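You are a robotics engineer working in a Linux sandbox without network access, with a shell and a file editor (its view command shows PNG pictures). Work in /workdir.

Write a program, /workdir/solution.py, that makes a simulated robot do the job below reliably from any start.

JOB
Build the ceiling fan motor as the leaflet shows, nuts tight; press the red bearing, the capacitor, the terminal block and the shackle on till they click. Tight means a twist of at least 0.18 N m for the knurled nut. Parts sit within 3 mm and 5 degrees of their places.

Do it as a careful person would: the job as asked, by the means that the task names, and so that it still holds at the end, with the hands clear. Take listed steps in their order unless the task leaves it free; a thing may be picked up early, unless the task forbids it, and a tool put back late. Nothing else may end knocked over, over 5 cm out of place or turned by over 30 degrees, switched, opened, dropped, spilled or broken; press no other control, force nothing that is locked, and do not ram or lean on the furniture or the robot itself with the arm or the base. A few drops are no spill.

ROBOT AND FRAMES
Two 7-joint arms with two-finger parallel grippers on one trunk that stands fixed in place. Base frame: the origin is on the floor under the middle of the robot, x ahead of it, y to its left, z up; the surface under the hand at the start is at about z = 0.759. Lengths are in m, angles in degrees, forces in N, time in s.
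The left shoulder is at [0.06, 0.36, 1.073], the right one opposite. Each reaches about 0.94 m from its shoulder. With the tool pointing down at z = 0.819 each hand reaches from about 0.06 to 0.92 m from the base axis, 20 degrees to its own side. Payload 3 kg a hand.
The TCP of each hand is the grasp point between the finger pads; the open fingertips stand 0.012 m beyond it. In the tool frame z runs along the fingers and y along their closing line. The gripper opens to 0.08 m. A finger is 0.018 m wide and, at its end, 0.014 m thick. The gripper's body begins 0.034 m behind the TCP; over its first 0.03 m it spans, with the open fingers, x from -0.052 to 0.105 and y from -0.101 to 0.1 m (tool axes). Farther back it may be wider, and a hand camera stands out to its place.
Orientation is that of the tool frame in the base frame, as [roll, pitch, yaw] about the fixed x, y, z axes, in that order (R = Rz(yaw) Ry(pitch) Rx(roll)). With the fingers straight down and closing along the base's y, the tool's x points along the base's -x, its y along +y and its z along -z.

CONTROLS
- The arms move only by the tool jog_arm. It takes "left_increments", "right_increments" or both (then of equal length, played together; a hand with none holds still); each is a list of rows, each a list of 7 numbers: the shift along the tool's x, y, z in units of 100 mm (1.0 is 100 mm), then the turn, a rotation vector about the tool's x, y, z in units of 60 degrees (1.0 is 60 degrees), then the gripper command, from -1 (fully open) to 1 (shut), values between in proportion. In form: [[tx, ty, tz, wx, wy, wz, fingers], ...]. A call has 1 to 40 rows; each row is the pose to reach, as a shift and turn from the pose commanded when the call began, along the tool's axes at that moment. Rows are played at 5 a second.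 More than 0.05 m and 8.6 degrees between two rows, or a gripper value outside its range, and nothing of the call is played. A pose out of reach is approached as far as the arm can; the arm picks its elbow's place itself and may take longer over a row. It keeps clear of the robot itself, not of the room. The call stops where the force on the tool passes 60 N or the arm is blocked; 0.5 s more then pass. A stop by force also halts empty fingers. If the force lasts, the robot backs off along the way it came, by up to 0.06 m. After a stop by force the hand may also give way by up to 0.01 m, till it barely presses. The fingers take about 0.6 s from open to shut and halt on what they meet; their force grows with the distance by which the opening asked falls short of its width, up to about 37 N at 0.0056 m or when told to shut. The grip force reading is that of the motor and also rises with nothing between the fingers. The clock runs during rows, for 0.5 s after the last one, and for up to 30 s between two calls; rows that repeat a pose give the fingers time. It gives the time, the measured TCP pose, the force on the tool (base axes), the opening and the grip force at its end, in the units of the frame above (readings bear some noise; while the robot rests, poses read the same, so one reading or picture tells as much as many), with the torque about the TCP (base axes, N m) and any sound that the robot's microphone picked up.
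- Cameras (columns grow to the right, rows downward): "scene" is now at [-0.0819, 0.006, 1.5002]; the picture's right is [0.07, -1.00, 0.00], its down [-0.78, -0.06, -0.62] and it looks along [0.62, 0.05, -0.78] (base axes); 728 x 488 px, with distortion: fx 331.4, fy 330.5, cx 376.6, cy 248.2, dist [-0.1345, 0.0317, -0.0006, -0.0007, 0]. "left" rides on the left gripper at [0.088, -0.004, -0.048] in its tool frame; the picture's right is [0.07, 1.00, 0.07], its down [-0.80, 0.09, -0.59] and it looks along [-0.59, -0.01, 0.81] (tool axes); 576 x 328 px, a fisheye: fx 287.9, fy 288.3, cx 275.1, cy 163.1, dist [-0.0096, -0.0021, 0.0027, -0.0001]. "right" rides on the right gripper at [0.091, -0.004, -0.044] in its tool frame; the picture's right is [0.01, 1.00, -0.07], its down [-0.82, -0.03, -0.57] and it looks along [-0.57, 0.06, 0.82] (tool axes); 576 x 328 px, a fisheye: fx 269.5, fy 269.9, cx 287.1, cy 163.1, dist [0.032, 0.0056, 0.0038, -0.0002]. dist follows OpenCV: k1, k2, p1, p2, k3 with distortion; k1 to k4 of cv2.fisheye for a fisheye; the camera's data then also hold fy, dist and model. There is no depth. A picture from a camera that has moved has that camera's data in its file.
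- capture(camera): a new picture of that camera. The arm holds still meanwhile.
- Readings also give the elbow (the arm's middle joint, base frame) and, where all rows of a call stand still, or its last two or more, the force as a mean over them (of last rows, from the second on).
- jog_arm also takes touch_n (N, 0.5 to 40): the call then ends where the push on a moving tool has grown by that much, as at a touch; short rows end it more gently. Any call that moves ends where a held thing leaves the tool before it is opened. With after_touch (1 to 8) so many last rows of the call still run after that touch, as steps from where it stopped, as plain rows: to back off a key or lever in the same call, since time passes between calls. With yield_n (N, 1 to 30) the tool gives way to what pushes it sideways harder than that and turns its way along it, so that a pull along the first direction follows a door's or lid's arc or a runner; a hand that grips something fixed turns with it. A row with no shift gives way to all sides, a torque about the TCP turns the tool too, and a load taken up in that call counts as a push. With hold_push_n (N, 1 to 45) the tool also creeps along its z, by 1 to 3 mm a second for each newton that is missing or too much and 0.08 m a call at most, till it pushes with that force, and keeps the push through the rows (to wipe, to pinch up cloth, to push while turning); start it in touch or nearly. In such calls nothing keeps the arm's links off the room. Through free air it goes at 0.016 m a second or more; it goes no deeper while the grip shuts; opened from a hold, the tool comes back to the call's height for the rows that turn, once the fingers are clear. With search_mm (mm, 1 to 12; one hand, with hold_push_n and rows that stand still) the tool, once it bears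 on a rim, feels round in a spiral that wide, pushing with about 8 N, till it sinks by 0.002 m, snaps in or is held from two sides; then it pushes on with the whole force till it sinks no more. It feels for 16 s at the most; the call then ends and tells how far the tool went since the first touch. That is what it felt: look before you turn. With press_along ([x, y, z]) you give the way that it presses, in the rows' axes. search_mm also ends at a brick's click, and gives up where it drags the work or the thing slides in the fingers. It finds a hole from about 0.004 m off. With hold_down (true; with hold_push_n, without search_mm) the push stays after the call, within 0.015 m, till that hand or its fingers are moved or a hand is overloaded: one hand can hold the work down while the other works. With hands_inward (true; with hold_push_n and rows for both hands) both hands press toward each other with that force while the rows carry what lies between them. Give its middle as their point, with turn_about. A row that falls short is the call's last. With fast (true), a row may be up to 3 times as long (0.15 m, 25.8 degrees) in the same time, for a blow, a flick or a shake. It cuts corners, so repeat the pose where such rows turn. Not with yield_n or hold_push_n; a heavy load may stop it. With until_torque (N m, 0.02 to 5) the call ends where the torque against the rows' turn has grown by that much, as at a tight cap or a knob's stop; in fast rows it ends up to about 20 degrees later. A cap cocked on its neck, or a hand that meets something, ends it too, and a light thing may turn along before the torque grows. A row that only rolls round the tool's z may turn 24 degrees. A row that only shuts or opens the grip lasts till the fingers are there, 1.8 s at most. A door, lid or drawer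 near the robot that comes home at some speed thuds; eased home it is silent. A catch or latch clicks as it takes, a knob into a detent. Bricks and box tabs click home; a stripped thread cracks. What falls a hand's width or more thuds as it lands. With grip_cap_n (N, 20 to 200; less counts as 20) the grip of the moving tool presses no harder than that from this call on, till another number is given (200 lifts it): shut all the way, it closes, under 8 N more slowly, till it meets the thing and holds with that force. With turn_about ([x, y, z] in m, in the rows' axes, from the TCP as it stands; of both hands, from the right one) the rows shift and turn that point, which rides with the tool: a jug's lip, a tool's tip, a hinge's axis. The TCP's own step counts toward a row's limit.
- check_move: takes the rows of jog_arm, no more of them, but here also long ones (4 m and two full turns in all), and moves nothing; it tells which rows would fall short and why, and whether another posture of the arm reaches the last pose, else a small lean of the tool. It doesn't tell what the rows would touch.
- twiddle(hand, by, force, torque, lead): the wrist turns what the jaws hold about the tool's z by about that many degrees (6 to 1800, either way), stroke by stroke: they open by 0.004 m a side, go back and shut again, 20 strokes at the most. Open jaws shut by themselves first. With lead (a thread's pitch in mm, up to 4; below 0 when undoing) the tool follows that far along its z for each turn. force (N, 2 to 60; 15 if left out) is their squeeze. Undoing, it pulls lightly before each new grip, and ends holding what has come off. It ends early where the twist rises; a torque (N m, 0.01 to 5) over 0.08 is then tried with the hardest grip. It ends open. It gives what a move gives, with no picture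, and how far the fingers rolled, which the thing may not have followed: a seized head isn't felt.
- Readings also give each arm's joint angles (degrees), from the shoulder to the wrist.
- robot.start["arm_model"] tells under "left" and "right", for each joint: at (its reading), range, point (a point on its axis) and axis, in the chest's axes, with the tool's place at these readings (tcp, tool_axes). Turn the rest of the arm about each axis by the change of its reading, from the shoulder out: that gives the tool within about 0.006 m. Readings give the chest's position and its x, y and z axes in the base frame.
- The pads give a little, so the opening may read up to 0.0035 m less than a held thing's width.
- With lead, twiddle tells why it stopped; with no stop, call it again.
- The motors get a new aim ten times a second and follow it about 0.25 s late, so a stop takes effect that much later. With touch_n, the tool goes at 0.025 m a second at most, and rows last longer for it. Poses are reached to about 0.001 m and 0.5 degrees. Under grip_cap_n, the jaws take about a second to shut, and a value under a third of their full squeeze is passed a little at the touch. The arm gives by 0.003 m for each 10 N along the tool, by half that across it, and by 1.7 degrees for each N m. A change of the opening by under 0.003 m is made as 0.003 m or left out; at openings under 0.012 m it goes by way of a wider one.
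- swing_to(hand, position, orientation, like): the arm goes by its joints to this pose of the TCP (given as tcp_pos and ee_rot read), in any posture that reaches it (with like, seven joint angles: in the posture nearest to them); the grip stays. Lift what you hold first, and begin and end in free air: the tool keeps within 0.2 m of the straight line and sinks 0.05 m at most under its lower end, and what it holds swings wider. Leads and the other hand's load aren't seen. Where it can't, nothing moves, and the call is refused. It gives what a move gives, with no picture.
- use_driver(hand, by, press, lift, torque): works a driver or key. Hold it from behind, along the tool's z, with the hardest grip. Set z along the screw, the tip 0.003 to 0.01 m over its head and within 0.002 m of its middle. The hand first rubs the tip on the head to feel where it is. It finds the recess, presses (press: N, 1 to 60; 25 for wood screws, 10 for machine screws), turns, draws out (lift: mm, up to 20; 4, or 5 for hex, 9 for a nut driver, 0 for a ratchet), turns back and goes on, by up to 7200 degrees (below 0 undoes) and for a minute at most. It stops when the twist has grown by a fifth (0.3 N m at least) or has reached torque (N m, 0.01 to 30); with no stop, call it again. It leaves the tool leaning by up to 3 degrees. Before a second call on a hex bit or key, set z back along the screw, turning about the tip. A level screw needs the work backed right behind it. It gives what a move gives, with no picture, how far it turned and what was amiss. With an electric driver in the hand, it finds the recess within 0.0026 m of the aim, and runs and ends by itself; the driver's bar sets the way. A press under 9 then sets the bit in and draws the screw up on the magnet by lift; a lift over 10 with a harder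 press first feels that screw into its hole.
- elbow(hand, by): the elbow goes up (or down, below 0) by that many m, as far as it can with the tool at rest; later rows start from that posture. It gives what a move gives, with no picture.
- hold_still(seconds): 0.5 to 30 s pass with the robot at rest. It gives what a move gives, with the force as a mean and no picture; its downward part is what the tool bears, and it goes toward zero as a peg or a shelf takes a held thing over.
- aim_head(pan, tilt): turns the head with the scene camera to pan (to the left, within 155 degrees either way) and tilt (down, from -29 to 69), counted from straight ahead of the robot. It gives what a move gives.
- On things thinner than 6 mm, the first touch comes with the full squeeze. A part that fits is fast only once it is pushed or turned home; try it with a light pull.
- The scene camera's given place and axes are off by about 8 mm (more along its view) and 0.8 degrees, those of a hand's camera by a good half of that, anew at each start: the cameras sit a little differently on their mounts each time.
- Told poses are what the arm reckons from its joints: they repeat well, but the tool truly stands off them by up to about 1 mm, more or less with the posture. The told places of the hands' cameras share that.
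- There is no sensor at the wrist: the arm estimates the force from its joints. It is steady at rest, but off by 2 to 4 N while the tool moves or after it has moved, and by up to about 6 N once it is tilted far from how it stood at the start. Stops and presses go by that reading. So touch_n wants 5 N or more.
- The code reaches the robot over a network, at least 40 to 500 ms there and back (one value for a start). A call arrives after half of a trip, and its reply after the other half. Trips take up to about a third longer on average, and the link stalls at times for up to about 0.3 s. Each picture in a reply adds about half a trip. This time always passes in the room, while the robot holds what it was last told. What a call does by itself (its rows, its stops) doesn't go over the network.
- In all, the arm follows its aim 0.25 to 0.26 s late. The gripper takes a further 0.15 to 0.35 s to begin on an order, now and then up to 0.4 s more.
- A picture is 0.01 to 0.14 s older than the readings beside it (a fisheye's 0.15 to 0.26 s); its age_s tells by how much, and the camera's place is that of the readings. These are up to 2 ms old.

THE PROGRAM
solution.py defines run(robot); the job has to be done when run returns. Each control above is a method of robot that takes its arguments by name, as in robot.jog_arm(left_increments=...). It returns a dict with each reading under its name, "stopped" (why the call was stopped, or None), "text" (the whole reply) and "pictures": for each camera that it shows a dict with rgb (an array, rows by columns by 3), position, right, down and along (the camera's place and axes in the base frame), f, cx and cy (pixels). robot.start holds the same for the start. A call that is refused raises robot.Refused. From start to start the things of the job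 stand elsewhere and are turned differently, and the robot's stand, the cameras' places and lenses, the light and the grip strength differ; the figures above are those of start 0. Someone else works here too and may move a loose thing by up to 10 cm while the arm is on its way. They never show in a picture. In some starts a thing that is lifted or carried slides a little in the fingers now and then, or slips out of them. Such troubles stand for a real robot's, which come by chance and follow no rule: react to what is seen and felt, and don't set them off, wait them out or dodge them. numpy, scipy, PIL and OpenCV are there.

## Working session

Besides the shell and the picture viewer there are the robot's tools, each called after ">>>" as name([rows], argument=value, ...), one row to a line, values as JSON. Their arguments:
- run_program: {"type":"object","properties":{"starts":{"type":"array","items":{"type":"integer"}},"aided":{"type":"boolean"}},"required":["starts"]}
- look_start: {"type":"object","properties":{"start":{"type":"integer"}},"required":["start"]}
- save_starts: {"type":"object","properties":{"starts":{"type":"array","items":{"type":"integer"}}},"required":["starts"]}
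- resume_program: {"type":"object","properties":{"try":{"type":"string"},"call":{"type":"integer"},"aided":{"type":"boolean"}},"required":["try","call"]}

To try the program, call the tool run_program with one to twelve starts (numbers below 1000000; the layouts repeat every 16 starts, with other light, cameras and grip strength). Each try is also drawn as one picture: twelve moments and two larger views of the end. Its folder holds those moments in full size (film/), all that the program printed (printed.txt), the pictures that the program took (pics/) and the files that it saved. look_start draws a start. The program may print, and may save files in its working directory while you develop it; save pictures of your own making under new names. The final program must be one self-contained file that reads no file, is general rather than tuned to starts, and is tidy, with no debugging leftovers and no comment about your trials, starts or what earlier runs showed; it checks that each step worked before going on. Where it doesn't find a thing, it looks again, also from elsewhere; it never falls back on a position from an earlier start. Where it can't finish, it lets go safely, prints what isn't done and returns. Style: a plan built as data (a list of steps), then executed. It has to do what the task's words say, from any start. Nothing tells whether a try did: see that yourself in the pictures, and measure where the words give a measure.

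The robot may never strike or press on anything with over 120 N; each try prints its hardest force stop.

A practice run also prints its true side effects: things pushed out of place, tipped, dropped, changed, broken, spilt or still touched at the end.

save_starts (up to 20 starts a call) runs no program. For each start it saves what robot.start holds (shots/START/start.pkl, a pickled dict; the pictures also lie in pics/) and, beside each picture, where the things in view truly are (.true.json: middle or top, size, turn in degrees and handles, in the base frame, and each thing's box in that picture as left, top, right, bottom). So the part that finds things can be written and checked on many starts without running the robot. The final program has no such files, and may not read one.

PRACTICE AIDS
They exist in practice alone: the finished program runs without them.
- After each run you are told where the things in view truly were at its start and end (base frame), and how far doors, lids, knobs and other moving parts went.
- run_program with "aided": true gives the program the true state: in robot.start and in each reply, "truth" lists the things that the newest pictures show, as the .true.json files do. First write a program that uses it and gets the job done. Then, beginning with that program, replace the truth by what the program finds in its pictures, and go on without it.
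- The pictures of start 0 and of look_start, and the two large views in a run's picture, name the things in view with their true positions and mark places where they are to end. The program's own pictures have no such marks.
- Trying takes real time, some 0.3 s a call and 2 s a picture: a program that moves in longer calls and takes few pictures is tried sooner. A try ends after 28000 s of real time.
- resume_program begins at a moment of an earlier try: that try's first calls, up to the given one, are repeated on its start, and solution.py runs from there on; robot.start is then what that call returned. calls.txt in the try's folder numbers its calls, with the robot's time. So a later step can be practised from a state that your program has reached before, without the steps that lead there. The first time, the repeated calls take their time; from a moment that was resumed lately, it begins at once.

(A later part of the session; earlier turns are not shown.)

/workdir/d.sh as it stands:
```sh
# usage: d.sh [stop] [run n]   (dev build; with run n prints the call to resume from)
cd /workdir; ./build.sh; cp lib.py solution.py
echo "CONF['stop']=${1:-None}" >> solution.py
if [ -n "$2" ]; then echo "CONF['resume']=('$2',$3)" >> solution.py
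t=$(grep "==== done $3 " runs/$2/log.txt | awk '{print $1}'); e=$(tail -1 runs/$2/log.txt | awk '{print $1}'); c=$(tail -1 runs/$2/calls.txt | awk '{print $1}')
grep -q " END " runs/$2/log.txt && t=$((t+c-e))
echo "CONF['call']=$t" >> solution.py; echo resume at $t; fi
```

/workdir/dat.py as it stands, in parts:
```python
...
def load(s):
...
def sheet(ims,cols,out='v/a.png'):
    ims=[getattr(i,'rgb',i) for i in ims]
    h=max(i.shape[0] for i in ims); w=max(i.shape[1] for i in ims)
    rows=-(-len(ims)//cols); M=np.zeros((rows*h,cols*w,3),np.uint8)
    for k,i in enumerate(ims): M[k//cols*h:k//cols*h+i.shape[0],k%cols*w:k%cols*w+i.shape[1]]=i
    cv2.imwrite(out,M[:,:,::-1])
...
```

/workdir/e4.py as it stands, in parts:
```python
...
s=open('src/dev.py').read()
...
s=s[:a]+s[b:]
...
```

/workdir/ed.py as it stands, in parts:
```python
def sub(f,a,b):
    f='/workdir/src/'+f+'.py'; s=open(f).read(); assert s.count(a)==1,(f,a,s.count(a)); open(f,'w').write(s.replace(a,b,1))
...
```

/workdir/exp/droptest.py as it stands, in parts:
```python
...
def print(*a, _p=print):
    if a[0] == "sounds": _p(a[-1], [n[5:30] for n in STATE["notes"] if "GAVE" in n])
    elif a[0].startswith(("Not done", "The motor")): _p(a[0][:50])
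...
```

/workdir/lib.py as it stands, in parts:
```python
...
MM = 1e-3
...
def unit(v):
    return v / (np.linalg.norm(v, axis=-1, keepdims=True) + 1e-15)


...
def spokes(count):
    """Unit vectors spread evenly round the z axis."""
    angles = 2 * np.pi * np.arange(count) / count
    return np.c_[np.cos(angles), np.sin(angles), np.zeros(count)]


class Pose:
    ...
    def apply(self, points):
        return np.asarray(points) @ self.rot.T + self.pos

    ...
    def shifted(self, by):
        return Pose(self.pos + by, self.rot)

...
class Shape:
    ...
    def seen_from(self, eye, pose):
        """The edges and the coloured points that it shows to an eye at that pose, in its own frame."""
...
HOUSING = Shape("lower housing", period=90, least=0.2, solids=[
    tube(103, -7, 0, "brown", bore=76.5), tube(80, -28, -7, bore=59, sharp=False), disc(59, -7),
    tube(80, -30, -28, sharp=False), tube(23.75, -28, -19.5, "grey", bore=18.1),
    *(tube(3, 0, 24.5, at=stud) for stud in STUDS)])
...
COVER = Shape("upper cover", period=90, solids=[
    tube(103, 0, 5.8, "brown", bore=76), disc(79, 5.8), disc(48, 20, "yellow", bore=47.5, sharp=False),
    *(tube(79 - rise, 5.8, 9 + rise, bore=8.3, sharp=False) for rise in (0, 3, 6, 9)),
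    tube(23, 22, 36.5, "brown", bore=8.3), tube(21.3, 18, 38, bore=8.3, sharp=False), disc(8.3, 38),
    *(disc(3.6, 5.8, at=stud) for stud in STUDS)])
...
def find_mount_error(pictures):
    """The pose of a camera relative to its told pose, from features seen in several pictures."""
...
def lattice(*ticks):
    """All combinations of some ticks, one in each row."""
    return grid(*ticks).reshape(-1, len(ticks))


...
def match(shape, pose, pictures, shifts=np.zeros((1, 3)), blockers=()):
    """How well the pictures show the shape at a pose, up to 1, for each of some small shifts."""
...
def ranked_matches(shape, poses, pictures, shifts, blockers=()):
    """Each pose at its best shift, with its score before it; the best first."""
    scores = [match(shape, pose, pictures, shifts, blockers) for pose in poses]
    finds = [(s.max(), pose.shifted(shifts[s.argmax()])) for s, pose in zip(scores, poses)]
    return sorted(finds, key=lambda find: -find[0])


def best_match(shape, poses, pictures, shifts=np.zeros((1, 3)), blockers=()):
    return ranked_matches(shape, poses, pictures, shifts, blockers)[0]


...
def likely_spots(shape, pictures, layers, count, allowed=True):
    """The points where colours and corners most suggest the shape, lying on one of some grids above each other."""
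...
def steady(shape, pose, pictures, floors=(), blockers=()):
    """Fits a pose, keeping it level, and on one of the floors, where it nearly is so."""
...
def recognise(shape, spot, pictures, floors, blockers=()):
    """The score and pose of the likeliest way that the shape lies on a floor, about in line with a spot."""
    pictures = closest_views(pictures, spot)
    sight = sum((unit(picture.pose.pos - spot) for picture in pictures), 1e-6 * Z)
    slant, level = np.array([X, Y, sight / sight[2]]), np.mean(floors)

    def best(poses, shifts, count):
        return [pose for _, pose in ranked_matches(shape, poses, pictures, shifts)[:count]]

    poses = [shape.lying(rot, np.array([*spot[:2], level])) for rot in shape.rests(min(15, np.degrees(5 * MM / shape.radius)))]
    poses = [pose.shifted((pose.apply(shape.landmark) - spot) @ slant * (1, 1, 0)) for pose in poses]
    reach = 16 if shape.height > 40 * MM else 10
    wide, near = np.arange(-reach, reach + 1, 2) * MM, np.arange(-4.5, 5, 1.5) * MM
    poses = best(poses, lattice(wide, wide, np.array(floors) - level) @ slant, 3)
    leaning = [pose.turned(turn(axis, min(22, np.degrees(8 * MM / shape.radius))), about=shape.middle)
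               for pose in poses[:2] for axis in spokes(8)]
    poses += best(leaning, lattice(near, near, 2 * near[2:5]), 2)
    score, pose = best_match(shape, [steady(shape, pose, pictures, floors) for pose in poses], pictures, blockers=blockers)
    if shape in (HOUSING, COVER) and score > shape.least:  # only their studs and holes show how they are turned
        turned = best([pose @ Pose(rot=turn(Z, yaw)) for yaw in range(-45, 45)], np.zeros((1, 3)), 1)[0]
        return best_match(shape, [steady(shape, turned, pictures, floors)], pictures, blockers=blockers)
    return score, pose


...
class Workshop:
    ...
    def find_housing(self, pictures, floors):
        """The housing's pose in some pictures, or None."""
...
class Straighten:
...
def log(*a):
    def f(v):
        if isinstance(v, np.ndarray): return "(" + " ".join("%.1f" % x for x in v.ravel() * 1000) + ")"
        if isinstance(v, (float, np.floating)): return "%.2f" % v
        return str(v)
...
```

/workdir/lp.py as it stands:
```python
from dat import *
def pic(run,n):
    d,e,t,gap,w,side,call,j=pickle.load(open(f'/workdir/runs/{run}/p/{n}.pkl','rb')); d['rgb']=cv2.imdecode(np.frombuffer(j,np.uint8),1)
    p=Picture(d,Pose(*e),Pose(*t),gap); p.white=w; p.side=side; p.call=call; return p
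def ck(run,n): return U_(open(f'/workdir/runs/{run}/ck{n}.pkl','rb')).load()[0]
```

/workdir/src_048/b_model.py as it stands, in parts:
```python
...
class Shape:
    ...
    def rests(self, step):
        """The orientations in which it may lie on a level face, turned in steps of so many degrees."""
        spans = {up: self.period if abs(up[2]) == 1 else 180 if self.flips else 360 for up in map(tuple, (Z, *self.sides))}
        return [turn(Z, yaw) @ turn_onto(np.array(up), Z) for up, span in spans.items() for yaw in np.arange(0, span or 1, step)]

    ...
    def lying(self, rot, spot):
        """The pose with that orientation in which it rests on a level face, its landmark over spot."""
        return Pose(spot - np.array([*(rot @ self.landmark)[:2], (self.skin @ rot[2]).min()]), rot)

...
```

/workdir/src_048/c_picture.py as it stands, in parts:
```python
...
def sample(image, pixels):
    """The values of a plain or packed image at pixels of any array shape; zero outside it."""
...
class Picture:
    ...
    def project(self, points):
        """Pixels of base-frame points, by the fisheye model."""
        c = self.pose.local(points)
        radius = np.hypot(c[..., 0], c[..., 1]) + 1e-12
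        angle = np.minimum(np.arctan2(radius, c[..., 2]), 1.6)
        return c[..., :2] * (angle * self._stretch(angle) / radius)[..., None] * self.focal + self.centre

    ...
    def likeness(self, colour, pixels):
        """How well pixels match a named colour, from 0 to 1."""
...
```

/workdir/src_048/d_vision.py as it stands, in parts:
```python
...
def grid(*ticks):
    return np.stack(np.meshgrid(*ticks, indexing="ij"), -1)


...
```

View /workdir/v/a.png

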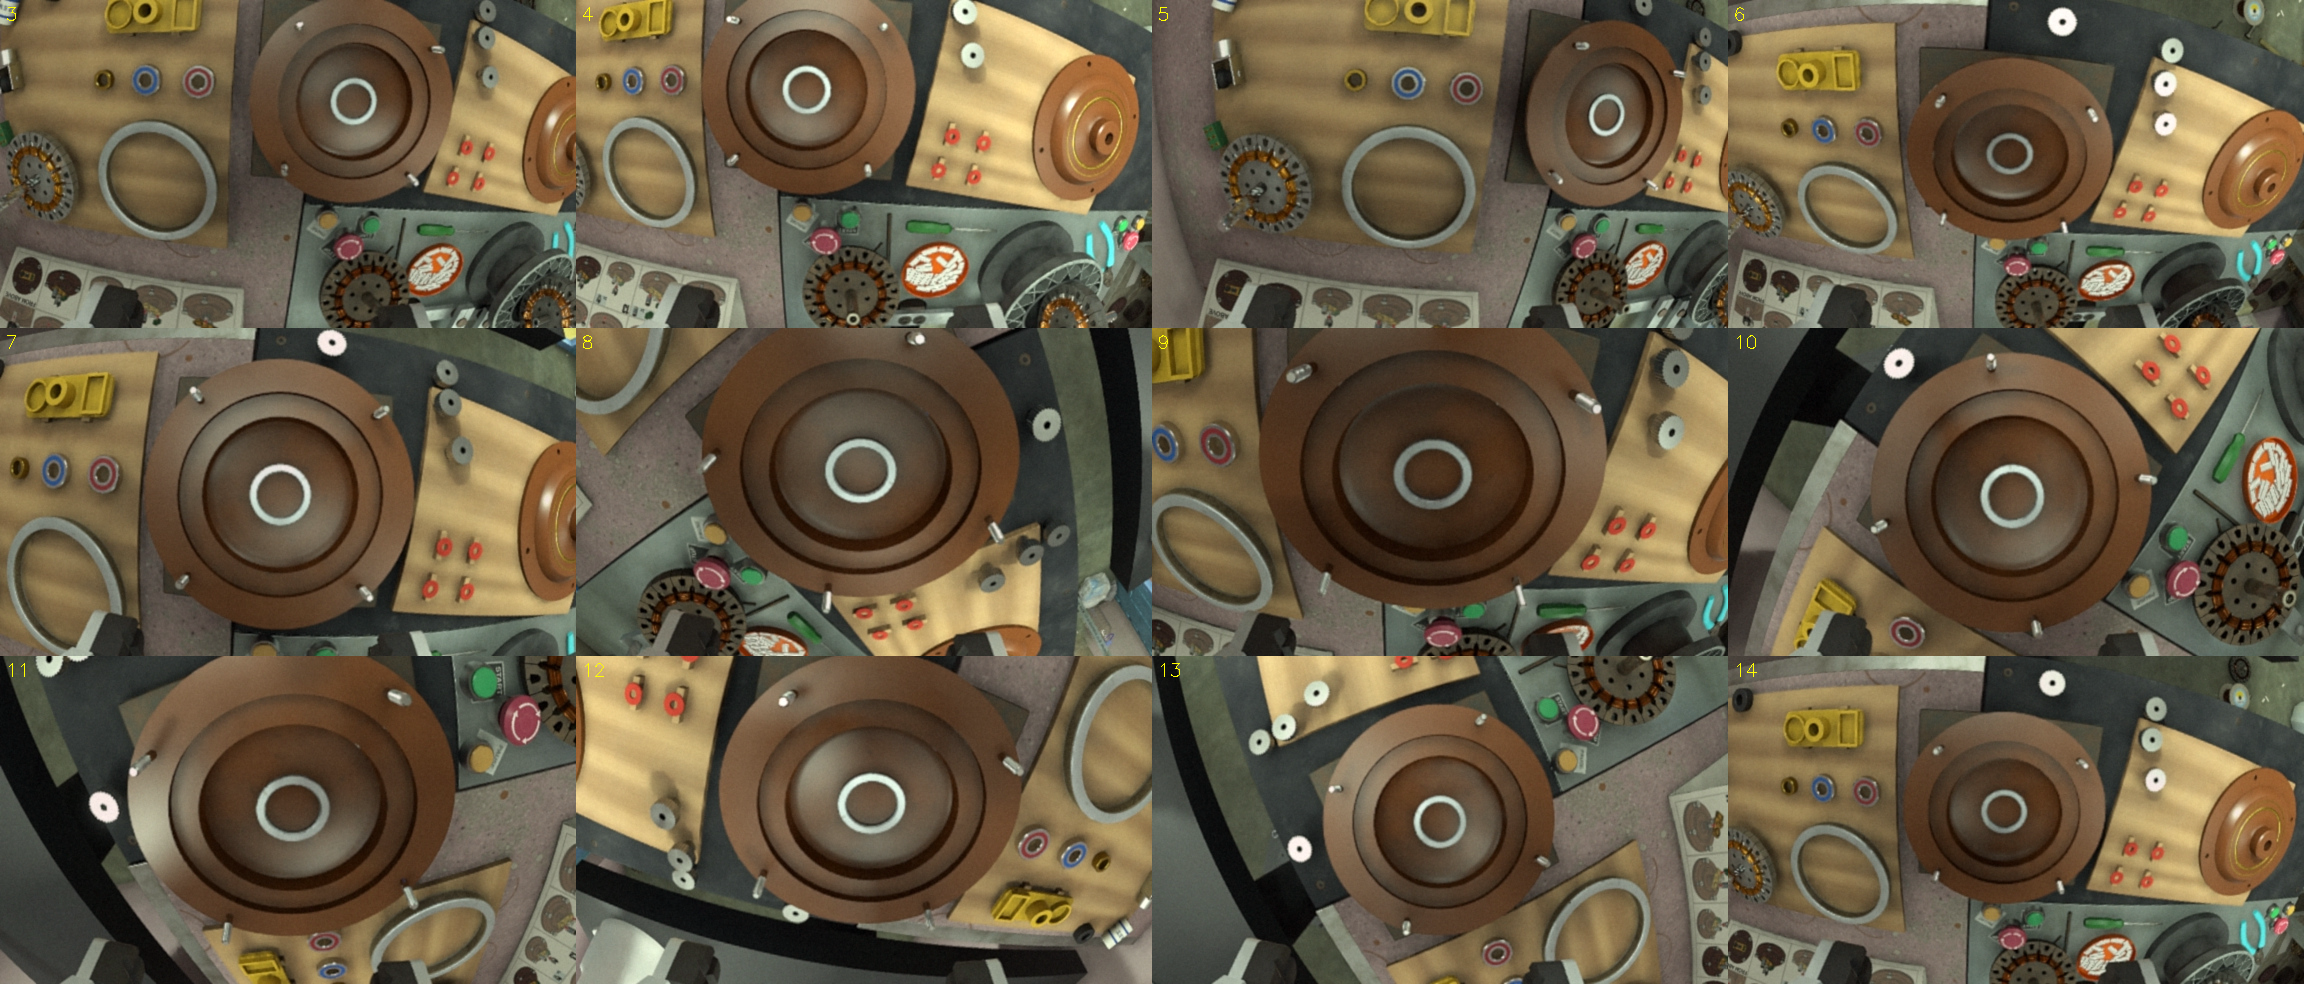

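```bash
cd /workdir; cat src/d_vision.py; cat > t81.py <<'E'
from lp import *
import glob,time
for r in sorted(glob.glob('runs/04[589]_*')):
    r=r[5:]; s=ck(r,1); f=s.bench.frame
    p=pic(r,3); floors=0.81+np.array([-40,-30,-20])*MM
    cells = grid(np.arange(0.25, 0.8, 3 * MM), np.arange(-0.3, 0.3, 3 * MM), [np.mean(floors)])[:, :, 0]
    sp=likely_spots(HOUSING,[p],[cells],2); t=time.time()
    fs=[recognise(HOUSING,x,[p],floors) for x in sp]
    print(r,[((x-f.pos)*1e3).round().tolist() for x in sp][:2],[round(float(x[0]),2) for x in fs],round(time.time()-t,1))
E
OMP_NUM_THREADS=1 python t81.py
```

```text
# ------------------------------------------------------------------------- finding parts

FREE, LEVEL, SLIDE = (0, 1, 2, 3, 4, 5), (0, 1, 2, 5), (0, 1, 5)  # of 3 shifts and 3 turns
COARSE, FINE = (5, 4, 3, 2, 2, 1.5), (2, 1.5, 1.5)  # how far edges are sought in each round, in pixels


def grid(*ticks):
    return np.stack(np.meshgrid(*ticks, indexing="ij"), -1)


def lattice(*ticks):
    """All combinations of some ticks, one in each row."""
    return grid(*ticks).reshape(-1, len(ticks))


def edge_match(picture, pixels, normals):
    """How clearly the picture has an edge with that normal at each pixel, up to 1."""
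    grain = sample(picture.grain, pixels)
    nx, ny = normals[..., 0], normals[..., 1]
    return grain[..., 0] * (nx * nx - ny * ny) + grain[..., 1] * 2 * nx * ny


def match(shape, pose, pictures, shifts=np.zeros((1, 3)), blockers=()):
    """How well the pictures show the shape at a pose, up to 1, for each of some small shifts."""
    total, weight = np.zeros(len(shifts)), 0.0
    middle = pose.apply(shape.middle)
    for picture in pictures:
        edges, patches = shape.seen_from(picture.pose.pos, pose)
        groups = [thinned(edges, max(140, len(edges) // 3)), *(thinned(p, 24) for p in patches.values())]
        seen = picture.sees(pose.apply(np.vstack([g[:, :3] for g in groups])), blockers)
        seen = np.split(seen, np.cumsum([len(g) for g in groups])[:-1])
        share = seen[0].mean()
        if share < 0.2:
            continue
        edges, *points = (g[s] for g, s in zip(groups, seen))
        slide = (picture.project(middle + shifts) - picture.project(middle))[:, None]
        pixels, normals = picture.edge_pixels(pose.apply(edges[:, :3]), edges[:, 3:] @ pose.rot.T)
        outline = edge_match(picture, pixels + slide, normals).mean(1)
        tints = [picture.likeness(colour, picture.project(pose.apply(p)) + slide).mean(1)
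                 for colour, p in zip(patches, points) if len(p)]
        if shape.shiny and tints:  # glare or shade may wipe out one of its colours
            tints = [np.maximum(tint, 0.65 * np.max(tints, axis=0)) for tint in tints]
        total += share * np.maximum(outline, 0) * (0.2 + 0.8 * np.mean(np.sqrt(tints), axis=0) ** 2 if tints else 0.5)
        weight += share
    return total / max(weight, 0.4 + 0.25 * len(pictures))


def ranked_matches(shape, poses, pictures, shifts, blockers=()):
    """Each pose at its best shift, with its score before it; the best first."""
    scores = [match(shape, pose, pictures, shifts, blockers) for pose in poses]
    finds = [(s.max(), pose.shifted(shifts[s.argmax()])) for s, pose in zip(scores, poses)]
    return sorted(finds, key=lambda find: -find[0])


def best_match(shape, poses, pictures, shifts=np.zeros((1, 3)), blockers=()):
    return ranked_matches(shape, poses, pictures, shifts, blockers)[0]


def find_edges(picture, pixels, normals, reach):
    """How far along each normal the nearest clear edge lies, in pixels, and how much it counts."""
    steps = np.arange(-np.ceil(2 * reach) - 1, np.ceil(2 * reach) + 2) / 2
    slopes = sample(picture.slopes, pixels[:, None] + normals[:, None] * steps[:, None])
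    nx, ny = normals[:, :1], normals[:, 1:]
    power = np.maximum(slopes[..., 0] * nx * nx + slopes[..., 1] * ny * ny + 2 * slopes[..., 2] * nx * ny, 0)
    clarity = (power / (slopes[..., 0] + slopes[..., 1] + 1))[:, 1:-1] ** 2
    before, here, after = (np.sqrt(power[:, k:len(steps) - 2 + k]) for k in range(3))
    peaks = (here >= before) & (here > after)
    best = np.arange(len(pixels)), np.argmax(peaks * clarity * here ** 0.3 * np.exp(-(steps[1:-1] / reach) ** 2), 1)
    between = (before - after)[best] / np.minimum((before - 2 * here + after)[best], -1e-6) / 4
    return steps[1:-1][best[1]] + np.clip(between, -0.25, 0.25), (peaks * clarity)[best]


def fit(shape, pose, pictures, freedom=FREE, reaches=COARSE, blockers=()):
    """The pose nearby at which the shape's edges lie best on those in the pictures."""
    freedom = list(freedom)
    for reach in reaches:
        middle, rows, misses, weights = pose.apply(shape.middle), [], [], []
        for picture in pictures:
            edges = shape.seen_from(picture.pose.pos, pose)[0]
            edges = edges[picture.sees(pose.apply(edges[:, :3]), blockers)]
            if len(edges) < 8:
                continue
            points = pose.apply(edges[:, :3])
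            pixels, normals = picture.edge_pixels(points, edges[:, 3:] @ pose.rot.T)
            miss, weight = find_edges(picture, pixels, normals, reach)
            moved = picture.project(points[:, None] + MM * np.eye(3)) - pixels[:, None]
            pull = (moved * normals[:, None]).sum(2)
            rows.append(np.c_[pull, np.cross(points - middle, pull) / shape.radius])
            misses.append(miss)
            weights.append(weight)
        if not rows:
            break
        rows, misses, weights = np.vstack(rows)[:, freedom], np.concatenate(misses), np.concatenate(weights)
        step = np.zeros(6)
        for _ in range(4):
            weighted = rows.T * weights / (1 + ((misses - rows @ step[freedom]) / (0.35 * reach)) ** 2)
            step[freedom] = np.linalg.solve(weighted @ rows + 0.3 * np.eye(len(freedom)), weighted @ misses)
        rot = cv2.Rodrigues(step[3:] * MM / shape.radius)[0] @ pose.rot
        pose = Pose(middle + step[:3] * MM - rot @ shape.middle, rot)
    return pose


045_start55 [[-2.0, 6.0, 9.0], [142.0, 120.0, 9.0]] [0.58, 0.06] 0.7
045_start56 [[-4.0, 1.0, 5.0], [140.0, 61.0, 5.0]] [0.58, 0.1] 0.6
045_start57 [[9.0, 1.0, -9.0], [135.0, 76.0, -9.0]] [0.6, 0.04] 0.7
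045_start58 [[-3.0, 7.0, -9.0], [138.0, 10.0, -9.0]] [0.6, 0.05] 0.6
045_start59 [[-7.0, -3.0, -2.0], [113.0, -21.0, -2.0]] [0.56, 0.06] 0.7
045_start60 [[-4.0, 3.0, -8.0], [137.0, 51.0, -8.0]] [0.66, 0.07] 0.6
045_start61 [[6.0, 3.0, -4.0], [-36.0, 228.0, -4.0]] [0.58, 0.04] 0.7
045_start62 [[-1.0, 0.0, -6.0], [116.0, 102.0, -6.0]] [0.55, 0.04] 0.7
045_start63 [[8.0, -3.0, -5.0], [230.0, 24.0, -5.0]] [0.61, 0.03] 0.6
045_start64 [[-4.0, -3.0, 0.0], [131.0, 75.0, 0.0]] [0.65, 0.03] 0.7
045_start66 [[-4.0, -1.0, 0.0], [119.0, 98.0, 0.0]] [0.57, 0.07] 0.7
045_start67 [[-11.0, -0.0, 7.0], [-68.0, 294.0, 7.0]] [0.58, 0.13] 0.6
048_start65 [[-1.0, 7.0, -1.0], [89.0, -80.0, -1.0]] [0.52, 0.03] 0.7
048_start68 [[-8.0, -1.0, 1.0], [112.0, 86.0, 1.0]] [0.59, 0.01] 0.7
048_start69 [[-1.0, -5.0, 8.0], [125.0, 109.0, 8.0]] [0.58, 0.07] 0.7
048_start70 [[2.0, -6.0, 2.0], [236.0, -3.0, 2.0]] [0.66, 0.01] 0.7
048_start71 [[-4.0, -0.0, 9.0], [215.0, 150.0, 9.0]] [0.61, 0.05] 0.7
048_start72 [[0.0, 1.0, 6.0], [135.0, 85.0, 6.0]] [0.59, 0.07] 0.6
048_start73 [[6.0, 0.0, -9.0], [33.0, 306.0, -9.0]] [0.52, 0.13] 0.7
048_start74 [[-5.0, -2.0, -9.0], [112.0, 94.0, -9.0]] [0.59, 0.05] 0.7
048_start75 [[1.0, 3.0, -2.0], [-26.0, 135.0, -2.0]] [0.58, 0.02] 0.7
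048_start76 [[2.0, 3.0, -7.0], [74.0, -252.0, -7.0]] [0.55, 0.07] 0.7
048_start77 [[-3.0, -1.0, -4.0], [-36.0, 218.0, -4.0]] [0.65, 0.05] 0.7
048_start78 [[2.0, 4.0, -5.0], [128.0, 112.0, -5.0]] [0.62, 0.0] 0.4
049_start70 [[2.0, -6.0, 2.0], [137.0, 120.0, 2.0]] [0.67, 0.07] 0.7
049_start73 [[5.0, 0.0, -9.0], [32.0, 306.0, -9.0]] [0.52, 0.13] 0.7
049_start79 [[1.0, -3.0, -4.0], [-50.0, 228.0, -4.0]] [0.65, 0.05] 0.7
049_start80 [[-0.0, -3.0, 1.0], [147.0, 78.0, 1.0]] [0.61, 0.04] 0.7
049_start81 [[-1.0, -3.0, -0.0], [89.0, -90.0, -0.0]] [0.59, 0.01] 0.7
049_start82 [[-1.0, -2.0, -0.0], [-46.0, 214.0, -0.0]] [0.6, 0.03] 0.7
049_start83 [[-5.0, -3.0, 7.0], [-59.0, 294.0, 7.0]] [0.61, 0.1] 0.7
049_start84 [[-1.0, -4.0, 1.0], [227.0, -28.0, 1.0]] [0.62, 0.04] 0.7
049_start85 [[-6.0, 4.0, 9.0], [-30.0, 217.0, 9.0]] [0.55, 0.03] 0.7
049_start86 [[1.0, -3.0, 2.0], [238.0, 15.0, 2.0]] [0.67, 0.03] 0.6
049_start87 [[-8.0, 2.0, 8.0], [229.0, -4.0, 8.0]] [0.61, 0.02] 0.7
049_start88 [[-12.0, -13.0, 6.0], [42.0, 86.0, 6.0]] [0.14, 0.01] 0.4
```

```bash
cd /workdir; sed -n '/def rests/,/def [a-q]/p' src/b_model.py; cat > e5.py <<'E'
from ed import *
sub('d_wide','''    poses = [shape.lying(rot, np.array([*spot[:2], level])) for rot in shape.rests(min(15, np.degrees(5 * MM / shape.radius)))]
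    poses = [pose.shifted((pose.apply(shape.landmark) - spot) @ slant * (1, 1, 0)) for pose in poses]
''','''    poses = [shape.lying(rot, np.array([*spot[:2], level])) for rot in shape.rests(min(15, np.degrees(5 * MM / shape.radius)))]
    poses = [pose.shifted((pose.apply(shape.landmark) - spot) @ slant * (1, 1, 0)) for pose in poses]
    if shape in (HOUSING, COVER):  # glare on them may put the spot far off their middles
        far = np.arange(-2, 3) * 14 * MM
        poses = [poses[0].shifted(shift) for shift in lattice(far, far, [0])]
''')
E
PYTHONPATH=. python e5.py; ./d.sh None; OMP_NUM_THREADS=1 python t81.py | awk '{printf "%s ", $(NF-2)} END{print $NF}'; cat > t82.py <<'E'
from lp import *
r='049_start88'; s=ck(r,1); print(s.bench.frame.pos, s.bench.frame.yaw)
for ns in ([3],[4],[5],[14]):
    f=s.find_housing([pic(r,n) for n in ns],0.81+np.array([-40,-30,-20])*MM); print(ns, f and (f.pos,f.yaw))
ps=[pic(r,n) for n in range(6,14)]; e=find_mount_error(ps)
for p in ps: p.pose=p.told@e
for dz in (-15,-8,0,8,15):
    f=s.find_housing(ps,0.8036+dz*MM+np.arange(-46,-13,4)*MM); print(dz,f and (f.pos,f.yaw))
E
OMP_NUM_THREADS=1 python t82.py; cat f.sh
```

```text
    def rests(self, step):
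        """The orientations in which it may lie on a level face, turned in steps of so many degrees."""
        spans = {up: self.period if abs(up[2]) == 1 else 180 if self.flips else 360 for up in map(tuple, (Z, *self.sides))}
        return [turn(Z, yaw) @ turn_onto(np.array(up), Z) for up, span in spans.items() for yaw in np.arange(0, span or 1, step)]

    @cached_property
    def spacing(self):
        return np.clip(self.radius / 14, 1.5 * MM, 4 * MM)

    @cached_property
    def sharp_edges(self):
        """Edge points and directions, without those that lie flush in a face or inside the body."""
        kept = []
        for solid in self.solids:
            if solid.sharp:
                points, tangents = solid.edges(self.spacing)
                across = unit(np.cross(tangents, [0.36, 0.48, 0.8]))
                probes = points + 0.2 * MM * np.tensordot(spokes(16)[:, :2], [across, np.cross(tangents, across)], 1)
                filled = np.any([s.distance(probes) < 0 for s in self.body], axis=0).mean(0)
                kept.append(np.c_[points, tangents][filled < (0.6 if solid.paint else 0.4)])
        return np.vstack(kept)

    @cached_property
    def patches(self):
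[0.58, [0.58, [0.56, [0.6, [0.56, [0.65, [0.58, [0.55, [0.61, [0.61, [0.57, [0.58, [0.52, [0.59, [0.58, [0.66, [0.57, [0.59, [0.52, [0.59, [0.56, [0.59, [0.65, [0.62, [0.67, [0.52, [0.65, [0.6, [0.59, [0.6, [0.61, [0.62, [0.55, [0.67, [0.6, [0.18, 0.4
[0.43568604 0.0614919  0.8036    ] -0.5767343755074421
[3] None
[4] (array([0.43564519, 0.06677176, 0.80898232]), np.float64(-0.36614212831606346))
[5] (array([0.43463949, 0.06643471, 0.80906754]), np.float64(-0.22253247779863727))
[14] (array([0.43599085, 0.06131317, 0.80454526]), np.float64(-0.5008086252861972))
-15 (array([0.43595794, 0.06150615, 0.80511014]), np.float64(-0.5542779715293449))
-8 (array([0.43595793, 0.06150615, 0.80511018]), np.float64(-0.5542597994483529))
0 (array([0.43595795, 0.06150616, 0.80511017]), np.float64(-0.5542018644651847))
8 (array([0.43595792, 0.06150614, 0.80511021]), np.float64(-0.5542551652805585))
15 (array([0.43595792, 0.06150615, 0.80511008]), np.float64(-0.5543016982585129))
cd /workdir; ./build.sh; export OMP_NUM_THREADS=1; (python t5.py v0.pkl 0 1 2 3 4 5 6 7 > v/o0.txt 2>&1 &  python t5.py v1.pkl 8 9 10 11 12 13 14 15 > v/o1.txt 2>&1; wait); cat v/o0.txt v/o1.txt
```

```bash
cd /workdir; cat > t83.py <<'E'
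from lp import *
r='049_start88'; s=ck(r,1); f=s.bench.frame; p=pic(r,3); floors=0.81+np.array([-40,-30,-20])*MM
t=np.arange(-10,11,1)*MM
sc,po=best_match(HOUSING,[f],[p],lattice(t,t,t[::2]*2)); print(sc,(po.pos-f.pos)/MM)
po=steady(HOUSING,po,[p]); print(match(HOUSING,po,[p]),(po.pos-f.pos)/MM)
print(HOUSING.landmark)
cells = grid(np.arange(0.25, 0.8, 3 * MM), np.arange(-0.3, 0.3, 3 * MM), [np.mean(floors)])[:, :, 0]
spot=likely_spots(HOUSING,[p],[cells],2)[0]; shape=HOUSING; pictures=[p]
sight = sum((unit(picture.pose.pos - spot) for picture in pictures), 1e-6 * Z)
slant, level = np.array([X, Y, sight / sight[2]]), np.mean(floors)
pose=shape.lying(np.eye(3), np.array([*spot[:2], level])); pose=pose.shifted((pose.apply(shape.landmark) - spot) @ slant * (1, 1, 0)); print((pose.pos-f.pos)/MM)
far = np.arange(-2, 3) * 14 * MM
poses = [pose.shifted(shift) for shift in lattice(far, far, [0])]
wide=np.arange(-16,17,2)*MM
for sc,po in ranked_matches(shape,poses,pictures,lattice(wide, wide, np.array(floors) - level) @ slant)[:8]:
    q=steady(shape,po,pictures,floors)
    print(round(sc,2),((po.pos-f.pos)/MM).round(), match(shape,q,pictures).round(2),((q.pos-f.pos)/MM).round(),round(q.tilt))
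E
OMP_NUM_THREADS=1 python t83.py
```

```text
0.16768541668744402 [-1.  5.  0.]
[0.18433331] [-0.7473925   4.59004892  5.34837659]
[-0.         -0.         -0.00326667]
[-11.36739967 -12.76158455   6.4       ]
0.18 [-2.  1. 16.] [0.18] [-1.  4.  6.] 0
0.17 [-0.  7. -4.] [0.18] [-1.  4.  6.] 0
0.17 [-0.  7. -4.] [0.18] [-1.  4.  6.] 0
0.17 [1. 3. 6.] [0.18] [-1.  4.  6.] 0
0.16 [-0. -1. 16.] [0.18] [-1.  4.  6.] 0
0.15 [-1.  3.  6.] [0.18] [-1.  4.  6.] 0
0.14 [-10.  -3.  16.] [0.14] [-9. -1.  9.] 8
0.14 [ 2.  5. -4.] [0.18] [-1.  4.  6.] 0
```

```bash
cd /workdir; sed -n '1,/^def find_mount_error/p' src/c_picture.py | grep -v '^$' | head -135; cat >> t83.py <<'E'
print()
for n in (3,4,5,6,9,14,18,23,26):
    p=pic(r,n); q=steady(HOUSING,best_match(HOUSING,[f],[p],lattice(t,t,t[::2]*2))[1],[p])
    e,pa=HOUSING.seen_from(p.pose.pos,q)
    print(n,match(HOUSING,q,[p]).round(2),{c:round(float(p.likeness(c,p.project(q.apply(x))).mean()),2) for c,x in pa.items()},np.round(p.white,2),np.round(p.finger_tint,2), {c:np.median(sample(p.rgb.astype(np.float32),p.project(q.apply(x))),0).round() for c,x in pa.items()})
E
OMP_NUM_THREADS=1 python t83.py | tail -9
```

```text
# ------------------------------------------------------------------------- pictures
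# Hue and its half-width, then the rise and fall of saturation and of relative brightness.
ANY = (-2, -1, 98, 99)
COLOURS = {
    "red": (0, 26, (0.25, 0.4, 2, 3), ANY),
    "brown": (8, 28, (0.2, 0.35, 2, 3), ANY),
    "copper": (25, 24, (0.55, 0.7, 2, 3), ANY),
    "yellow": (45, 32, (0.48, 0.62, 2, 3), ANY),
    "brass": (35, 60, (0.12, 0.25, 2, 3), ANY),
    "green": (135, 80, (0.15, 0.3, 2, 3), ANY),
    "blue": (222, 50, (0.15, 0.3, 2, 3), ANY),
    "white": (0, 999, (-2, -1, 0.16, 0.3), (0.7, 1.1, 98, 99)),
    "grey": (0, 999, (-2, -1, 0.12, 0.25), (0.45, 0.85, 98, 99)),
    "black": (0, 999, (-2, -1, 0.35, 0.6), (-2, -1, 0.5, 0.8)),
}
def packed(shares):
    """An image of values from 0 to 1, in a byte each."""
    return np.uint8(np.clip(shares, 0, 1) * 255 + 0.5)
def sample(image, pixels):
    """The values of a plain or packed image at pixels of any array shape; zero outside it."""
    flat = np.asarray(pixels, np.float32).reshape(-1, 2)
    padded = np.resize(flat, (len(flat) // 256 + 1, 256, 2))
    values = cv2.remap(image, padded, None, cv2.INTER_LINEAR).reshape(-1, *image.shape[2:])
    values = values[:len(flat)].reshape(*np.shape(pixels)[:-1], *image.shape[2:])
    return values / np.float32(255) if image.dtype == np.uint8 else values
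class Picture:
    """A hand camera's picture, with the camera's and the tool's pose."""
    def __init__(self, data, mount_error, tool, gap):
        self.rgb = np.ascontiguousarray(data["rgb"], dtype=np.uint8)
        axes = np.column_stack([data["right"], data["down"], data["along"]])
        self.told = Pose(data["position"], Rotation.from_matrix(axes).as_matrix())
        self.pose = self.told @ mount_error
        self.focal = np.array([data["f"], data.get("fy", data["f"])])
        self.centre = np.array([data["cx"], data["cy"]])
        self.dist = np.asarray(data["dist"], float)
        self.tool = tool
        self._likeness = {}
        self.fingers = [s.moved(tool) for s in finger_solids(gap)]
        face = grid([9.5 * MM], np.outer((-1, 1), gap / 2 + np.array([14, 16]) * MM).ravel(), np.array([-14, -12]) * MM)
        face = self.project(tool.apply(face.reshape(-1, 3)))
        self.finger_tint = unit(np.median(sample(self.rgb, face), axis=0) + 0.004)
        self.white = self.finger_tint
    def in_frame(self, frame):
        """The same picture, with another frame in place of the base frame."""
        twin, back = copy.copy(self), frame.inverse()
        twin.pose, twin.fingers = back @ self.pose, [finger.moved(back) for finger in self.fingers]
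        return twin
    def _stretch(self, angle):
        a, k = angle * angle, self.dist
        return 1 + a * (k[0] + a * (k[1] + a * (k[2] + a * k[3])))
    def project(self, points):
        """Pixels of base-frame points, by the fisheye model."""
        c = self.pose.local(points)
        radius = np.hypot(c[..., 0], c[..., 1]) + 1e-12
        angle = np.minimum(np.arctan2(radius, c[..., 2]), 1.6)
        return c[..., :2] * (angle * self._stretch(angle) / radius)[..., None] * self.focal + self.centre
    def bearings(self, pixels):
        """Unit directions of pixels, in the camera's axes."""
        flat = (np.asarray(pixels, float) - self.centre) / self.focal
        radius = angle = np.linalg.norm(flat, axis=-1, keepdims=True) + 1e-12
        for _ in range(10):
            angle = radius / self._stretch(np.minimum(angle, 1.4))
        return np.concatenate([flat / radius * np.sin(angle), np.cos(angle)], -1)
    def shows(self, pixels):
        """Which pixels lie inside the picture."""
        return sample(self.inside, pixels) > 0.99
    def overlooks(self, points):
        """Which points are near enough, and seen steeply enough, to make out a small thing there."""
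        rays = self.pose.pos - points
        lengths = np.linalg.norm(rays, axis=-1)
        return (lengths < 0.45) & (rays[..., 2] > 0.5 * lengths)
    def sees(self, points, blockers=()):
        """Which points lie inside the picture, hidden neither by a finger nor by a blocker."""
        seen = self.shows(self.project(points))
        for solid in self.fingers:
            seen &= ~solid.hides(points, self.pose.pos, 1 * MM)
        for solid in blockers:
            seen &= ~solid.hides(points, self.pose.pos, -0.8 * MM)
        return seen
    def edge_pixels(self, points, tangents):
        """Pixels of edge points, and the edges' unit normals in the picture."""
        pixels = self.project(points)
        along = unit(self.project(points + 0.1 * MM * tangents) - pixels)
        return pixels, along[..., ::-1] * (1, -1)
    @cached_property
    def inside(self):
        rows, columns = np.indices(self.rgb.shape[:2])
        off_axis = np.hypot(columns - self.centre[0], rows - self.centre[1]) / self.focal[0]
        return packed(np.pad(off_axis[3:-3, 3:-3] < 1.05, 3))
    @cached_property
    def slopes(self):
        """Products of the colour gradients (xx, yy, xy), in units of the picture's grain."""
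        smooth = cv2.GaussianBlur(np.log(self.rgb.astype(np.float32) + 25), (0, 0), 0.7)
        gx, gy = cv2.Scharr(smooth, -1, 1, 0, scale=1 / 32), cv2.Scharr(smooth, -1, 0, 1, scale=1 / 32)
        slopes = np.dstack([(gx * gx).sum(2), (gy * gy).sum(2), (gx * gy).sum(2)])
        return slopes / np.float32(5 * np.median(slopes[::3, ::3, 0] + slopes[::3, ::3, 1]) + 1e-3)
    @cached_property
    def grain(self):
        """Edge direction as a doubled-angle vector whose length nears 1 on a clear edge."""
        xx, yy, xy = cv2.split(self.slopes)
        return cv2.GaussianBlur(np.dstack([xx - yy, 2 * xy]) / (xx + yy + 1)[..., None], (0, 0), 0.7)
    @cached_property
    def corners(self):
        """How much edge there is round each pixel that does not run one way."""
        amount, x, y = cv2.split(cv2.GaussianBlur(np.dstack([np.linalg.norm(self.grain, axis=2), self.grain]), (0, 0), 9))
        return packed(amount - np.hypot(x, y))
    def tones(self):
        """Hue, saturation, and brightness against the picture's mean."""
        balanced = cv2.GaussianBlur(self.rgb / np.float32(self.white), (0, 0), 0.7)
        hue, saturation, value = cv2.split(cv2.cvtColor(balanced, cv2.COLOR_RGB2HSV))
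        return hue, saturation, value / np.float32(value.mean())
    def likeness(self, colour, pixels):
        """How well pixels match a named colour, from 0 to 1."""
        if colour not in self._likeness:
            hue, saturation, value = self.tones()
            middle, width, saturations, values = COLOURS[colour]
            match = np.clip(2 - 2 * np.abs(wrap(hue - middle)) / width, 0, 1)
            match = match * np.interp(saturation, saturations, (0, 1, 1, 0)) * np.interp(value, values, (0, 1, 1, 0))
            self._likeness[colour] = packed(match)
        return sample(self._likeness[colour], pixels)
def find_mount_error(pictures):
3 [0.18] {'brown': 0.09, 'grey': 0.09} [0.68 0.56 0.47] [0.67 0.57 0.47] {'brown': array([106.,  79.,  55.], dtype=float32), 'grey': array([174., 186., 173.], dtype=float32)}
4 [0.27] {'brown': 0.26, 'grey': 0.15} [0.67 0.57 0.47] [0.6  0.61 0.52] {'brown': array([114.,  84.,  55.], dtype=float32), 'grey': array([198., 212., 198.], dtype=float32)}
5 [0.24] {'brown': 0.27, 'grey': 0.14} [0.66 0.58 0.47] [0.66 0.59 0.47] {'brown': array([101.,  75.,  51.], dtype=float32), 'grey': array([176., 190., 177.], dtype=float32)}
6 [0.3] {'brown': 0.6, 'grey': 0.14} [0.66 0.59 0.47] [0.66 0.59 0.47] {'brown': array([104.,  73.,  45.], dtype=float32), 'grey': array([121., 126., 117.], dtype=float32)}
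9 [0.16] {'brown': 0.61, 'grey': 0.13} [0.66 0.59 0.47] [0.65 0.59 0.48] {'brown': array([75., 51., 33.], dtype=float32), 'grey': array([103., 105.,  95.], dtype=float32)}
14 [0.34] {'brown': 0.51, 'grey': 0.29} [0.65 0.59 0.48] [0.58 0.58 0.58] {'brown': array([94., 71., 49.], dtype=float32), 'grey': array([130., 139., 129.], dtype=float32)}
18 [0.6] {'brown': 0.69, 'grey': 0.82} [0.59 0.59 0.53] [0.58 0.58 0.58] {'brown': array([92., 64., 43.], dtype=float32), 'grey': array([138., 149., 138.], dtype=float32)}
23 [0.6] {'brown': 0.99, 'grey': 0.74} [0.55 0.59 0.59] [0.54 0.59 0.6 ] {'brown': array([109.,  74.,  54.], dtype=float32), 'grey': array([134., 144., 144.], dtype=float32)}
26 [0.64] {'brown': 0.88, 'grey': 0.75} [0.55 0.59 0.59] [0.56 0.59 0.58] {'brown': array([99., 66., 51.], dtype=float32), 'grey': array([124., 131., 133.], dtype=float32)}
```

```bash
cd /workdir; cat > t84.py <<'E'
from lp import *
import glob
def c(v): return '%+4.0f%+4.0f'%(100*np.log(v[0]/v[1]),100*np.log(v[2]/v[1]))
for r in sorted(glob.glob('runs/04[589]_*')):
    r=r[5:]; s=ck(r,1); f=s.bench.frame
    last=max(int(x.split('ck')[1][:-4]) for x in glob.glob(f'runs/{r}/ck*.pkl')); e=ck(r,last)
    out=r[-2:]
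    for k,side in enumerate(('right','left')):
        ring=[]
        for n in range(3,20):
            p=pic(r,n)
            if p.side==side and np.linalg.norm(p.pose.pos-f.pos)<0.24:
                p.pose=p.told@s.arms[k].mount_error
                ring.append(unit(np.median(sample(p.rgb,p.project(f.apply(21*MM*spokes(24)-19.5*MM*Z))),0)))
        out+=' | %s first%s survey%s end%s ring%s'%(side[0],c(np.median(s.arms[k].tints[:3],0)),c(np.median(s.arms[k].tints,0)),c(np.median(e.arms[k].tints,0)),c(np.median(ring,0)) if ring else ' -')
    print(out)
E
OMP_NUM_THREADS=1 python t84.py
```

```text
55 | r first  +1  -2 survey  +5  -2 end  +6  -3 ring  -1  -0 | l first  +3  -3 survey  +1  +1 end  +4  -1 ring  -1  +3
56 | r first  -2  -5 survey  +1  -7 end  +4  -8 ring  -6  -3 | l first  -1  +8 survey  -1  +7 end  -1  +6 ring  -4  +9
57 | r first  -4  +1 survey  +0  +2 end  +1  -1 ring  -9  +3 | l first  -3  -5 survey  -2  -3 end  +0  +0 ring  -7  -3
58 | r first  +0  +0 survey  +0  +0 end  +0  +0 ring  +8  -4 | l first  -3  -7 survey  -5  -5 end  -4  -7 ring  -7  -4
59 | r first  -0 -11 survey  +1 -11 end  +4 -11 ring  -5  -7 | l first  +0  +0 survey  +0  +0 end  +8 -10 ring  +3  -6
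60 | r first  +7  +1 survey  +8  +1 end  +9  -0 ring  -1  +3 | l first  -2  -7 survey  -2  -7 end  -2  -7 ring  -6  -1
61 | r first  -7  -5 survey  -2  -1 end  +2  -2 ring  -6  +0 | l first  -1  -5 survey  -0  -0 end  +0  -0 ring  -4  +3
62 | r first  +5  -1 survey  +9  +1 end +14  -0 ring  +4  +3 | l first  +3  +1 survey  +2  -0 end  +5  -2 ring  +1  +1
63 | r first  +5  -5 survey  +4  -6 end  +6  -8 ring  -1  -4 | l first  +7  +1 survey  +6  +1 end  +7  +0 ring  +3  +3
64 | r first +10  +3 survey +12  +3 end +13  +2 ring  +4  +5 | l first  +3  +1 survey  +3  +1 end  +5  -0 ring  -2  +5
66 | r first  +4 -10 survey  +4  -8 end  +6  -9 ring  -4  -4 | l first  +1  -3 survey  +1  -3 end  +5  -4 ring  -2  -0
67 | r first  +6  -5 survey  +3  -4 end  +8  -6 ring  -1  -3 | l first  -3  +3 survey  -4  +2 end  -1  +0 ring  -5  +3
65 | r first  +0  +0 survey  +0  +0 end  +0  +0 ring  -4  +6 | l first  +5  +2 survey  +3  +2 end  +5  +0 ring  +2  +4
68 | r first  -6  -1 survey  -2  -0 end  +1  -2 ring  -9  +3 | l first +11  +4 survey +10  +4 end +12  +2 ring  +7  +7
69 | r first +11  +2 survey +14  +2 end +17  +1 ring  +8  +3 | l first  +8  -4 survey +10  -3 end +12  -5 ring  +5  -0
70 | r first  -2  -9 survey  +2  -9 end  +5 -10 ring  -3  -5 | l first  +8  -0 survey  +8  +0 end  +9  -1 ring  +4  +2
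71 | r first  +9  +2 survey +11  +0 end +14  -1 ring  +5  +1 | l first  -7  +7 survey  -7  +6 end  -4  +5 ring  -8  +6
72 | r first  +6  +1 survey +14  -2 end +15  -4 ring  +2  +0 | l first  +3  -6 survey  +1  -6 end  +4  -7 ring  +1  -4
73 | r first  +6  +7 survey +10  +6 end +12  +4 ring  +3  +6 | l first  -4  +1 survey  -4  +1 end  -1  -1 ring  -5  +3
74 | r first  +2  +1 survey  +4  +2 end  +9  -0 ring  -4  +4 | l first  +0  +0 survey  +0  +0 end  -3 -13 ring -10  -8
75 | r first  -8  -4 survey  -7  -4 end  -3  -6 ring  -9  -1 | l first  +1  +2 survey  +1  +1 end  +3  +0 ring  -1  +3
76 | r first  +0  +0 survey  +0  +0 end  +0  +0 ring  -7  +0 | l first  -1  -4 survey  -1  -4 end  +2  -7 ring  -2  -0
77 | r first  +1  -2 survey  +3  -0 end  +6  -3 ring  -4  +2 | l first  -3  -2 survey  -3  -2 end  -1  -4 ring  -7  +0
78 | r first  +3  +6 survey  +6  +6 end +10  +4 ring  +0  +7 | l first  -6  -7 survey  -8  -7 end  -5  -9 ring  -9  -5
70 | r first  -3  -9 survey  +2  -9 end  +4 -10 ring  -3  -5 | l first  +8  -0 survey  +7  +0 end  +9  -1 ring  +4  +1
73 | r first  +8  +6 survey  +9  +5 end +11  +4 ring  +3  +6 | l first  -3  +1 survey  -3  +1 end  -1  -1 ring  -5  +3
79 | r first  -6  -6 survey  -4  -5 end  -1  -5 ring  -9  -2 | l first  +6  -2 survey  +6  -2 end  +8  -2 ring  +3  +1
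80 | r first  +2  +0 survey  +3  -2 end  +5  -3 ring  -1  +1 | l first  +0  -3 survey  +0  -1 end  +0  +0 ring  -4  -1
81 | r first  +6  -1 survey  +9  -0 end +11  -1 ring  +1  +1 | l first  +4  -3 survey  +5  -2 end  +6  -3 ring  +3  -0
82 | r first  +6  -3 survey  +8  -3 end +11  -5 ring  -2  -0 | l first  -1  -5 survey  -3  -5 end  +0  -7 ring  -4  -3
83 | r first  +2  +4 survey  +2  +5 end  +5  +5 ring  -3  +5 | l first  -3  -0 survey  -3  -0 end  -1  -1 ring  -4  +1
84 | r first  -7  -6 survey  -5  -6 end  -2  -7 ring -10  -3 | l first  +0  +0 survey  +0  +0 end  +0  +0 ring  +0  -1
85 | r first  +8  +2 survey  +9  +2 end +13  +1 ring  +5  +6 | l first -12  +2 survey -14  +3 end -10  +0 ring -14  +6
86 | r first  +9  +2 survey +13  +1 end +15  +0 ring  +7  +3 | l first  +0  +0 survey  +0  +0 end  +0  +0 ring  +5  +0
87 | r first  +4  +3 survey  +7  +6 end  +8  +5 ring  -0  +7 | l first  -4  +4 survey  -4  +3 end  -1  +2 ring  -6  +6
88 | r first  -8  +0 survey  -5  -0 end  -1  -2 ring - | l first +15 -20 survey  +0  +0 end  +0  +0 ring  -7  -6
```

```bash
cd /workdir; cat > t85.py <<'E'
from lp import *
ims=[]
for r,n in (('049_start88',3),('049_start88',14),('048_start74',5),('048_start76',14),('045_start59',5),('049_start85',5)):
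    p=pic(r,n); d=pickle.load(open(f'/workdir/runs/{r}/p/{n}.pkl','rb')); gap=d[3]
    face = grid([9.5 * MM], np.outer((-1, 1), gap / 2 + np.array([14, 16]) * MM).ravel(), np.array([-14, -12]) * MM)
    face = p.project(p.tool.apply(face.reshape(-1, 3)))
    im=np.vstack([p.rgb,np.zeros((30,576,3),np.uint8)])
    for x in face: cv2.circle(im,tuple(int(v) for v in x),1,(255,0,0),-1)
    print(r,n,face[:,1].round(), (sample(p.rgb,face)*255).round().astype(int).tolist())
    ims.append(im[230:])
sheet(ims,2)
E
python t85.py
```

```text
049_start88 3 [325. 320. 323. 318. 355. 349. 354. 348.] [[91, 81, 64], [143, 141, 125], [90, 77, 63], [108, 109, 89], [0, 0, 0], [0, 0, 0], [0, 0, 0], [0, 0, 0]]
049_start88 14 [341. 335. 339. 333. 364. 358. 363. 357.] [[0, 0, 0], [0, 0, 0], [0, 0, 0], [0, 0, 0], [0, 0, 0], [0, 0, 0], [0, 0, 0], [0, 0, 0]]
048_start74 5 [330. 325. 329. 323. 345. 340. 344. 339.] [[0, 0, 0], [120, 126, 111], [0, 0, 0], [140, 150, 134], [0, 0, 0], [0, 0, 0], [0, 0, 0], [0, 0, 0]]
048_start76 14 [339. 334. 338. 333. 331. 326. 330. 324.] [[0, 0, 0], [0, 0, 0], [0, 0, 0], [0, 0, 0], [0, 0, 0], [57, 85, 130], [0, 0, 0], [58, 86, 130]]
045_start59 5 [342. 337. 341. 336. 331. 325. 329. 324.] [[0, 0, 0], [0, 0, 0], [0, 0, 0], [0, 0, 0], [0, 0, 0], [204, 195, 178], [0, 0, 0], [254, 254, 241]]
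049_start85 5 [301. 295. 300. 295. 287. 282. 286. 281.] [[158, 177, 184], [157, 177, 184], [158, 179, 185], [161, 179, 186], [125, 137, 141], [128, 140, 144], [128, 142, 148], [156, 175, 182]]
```

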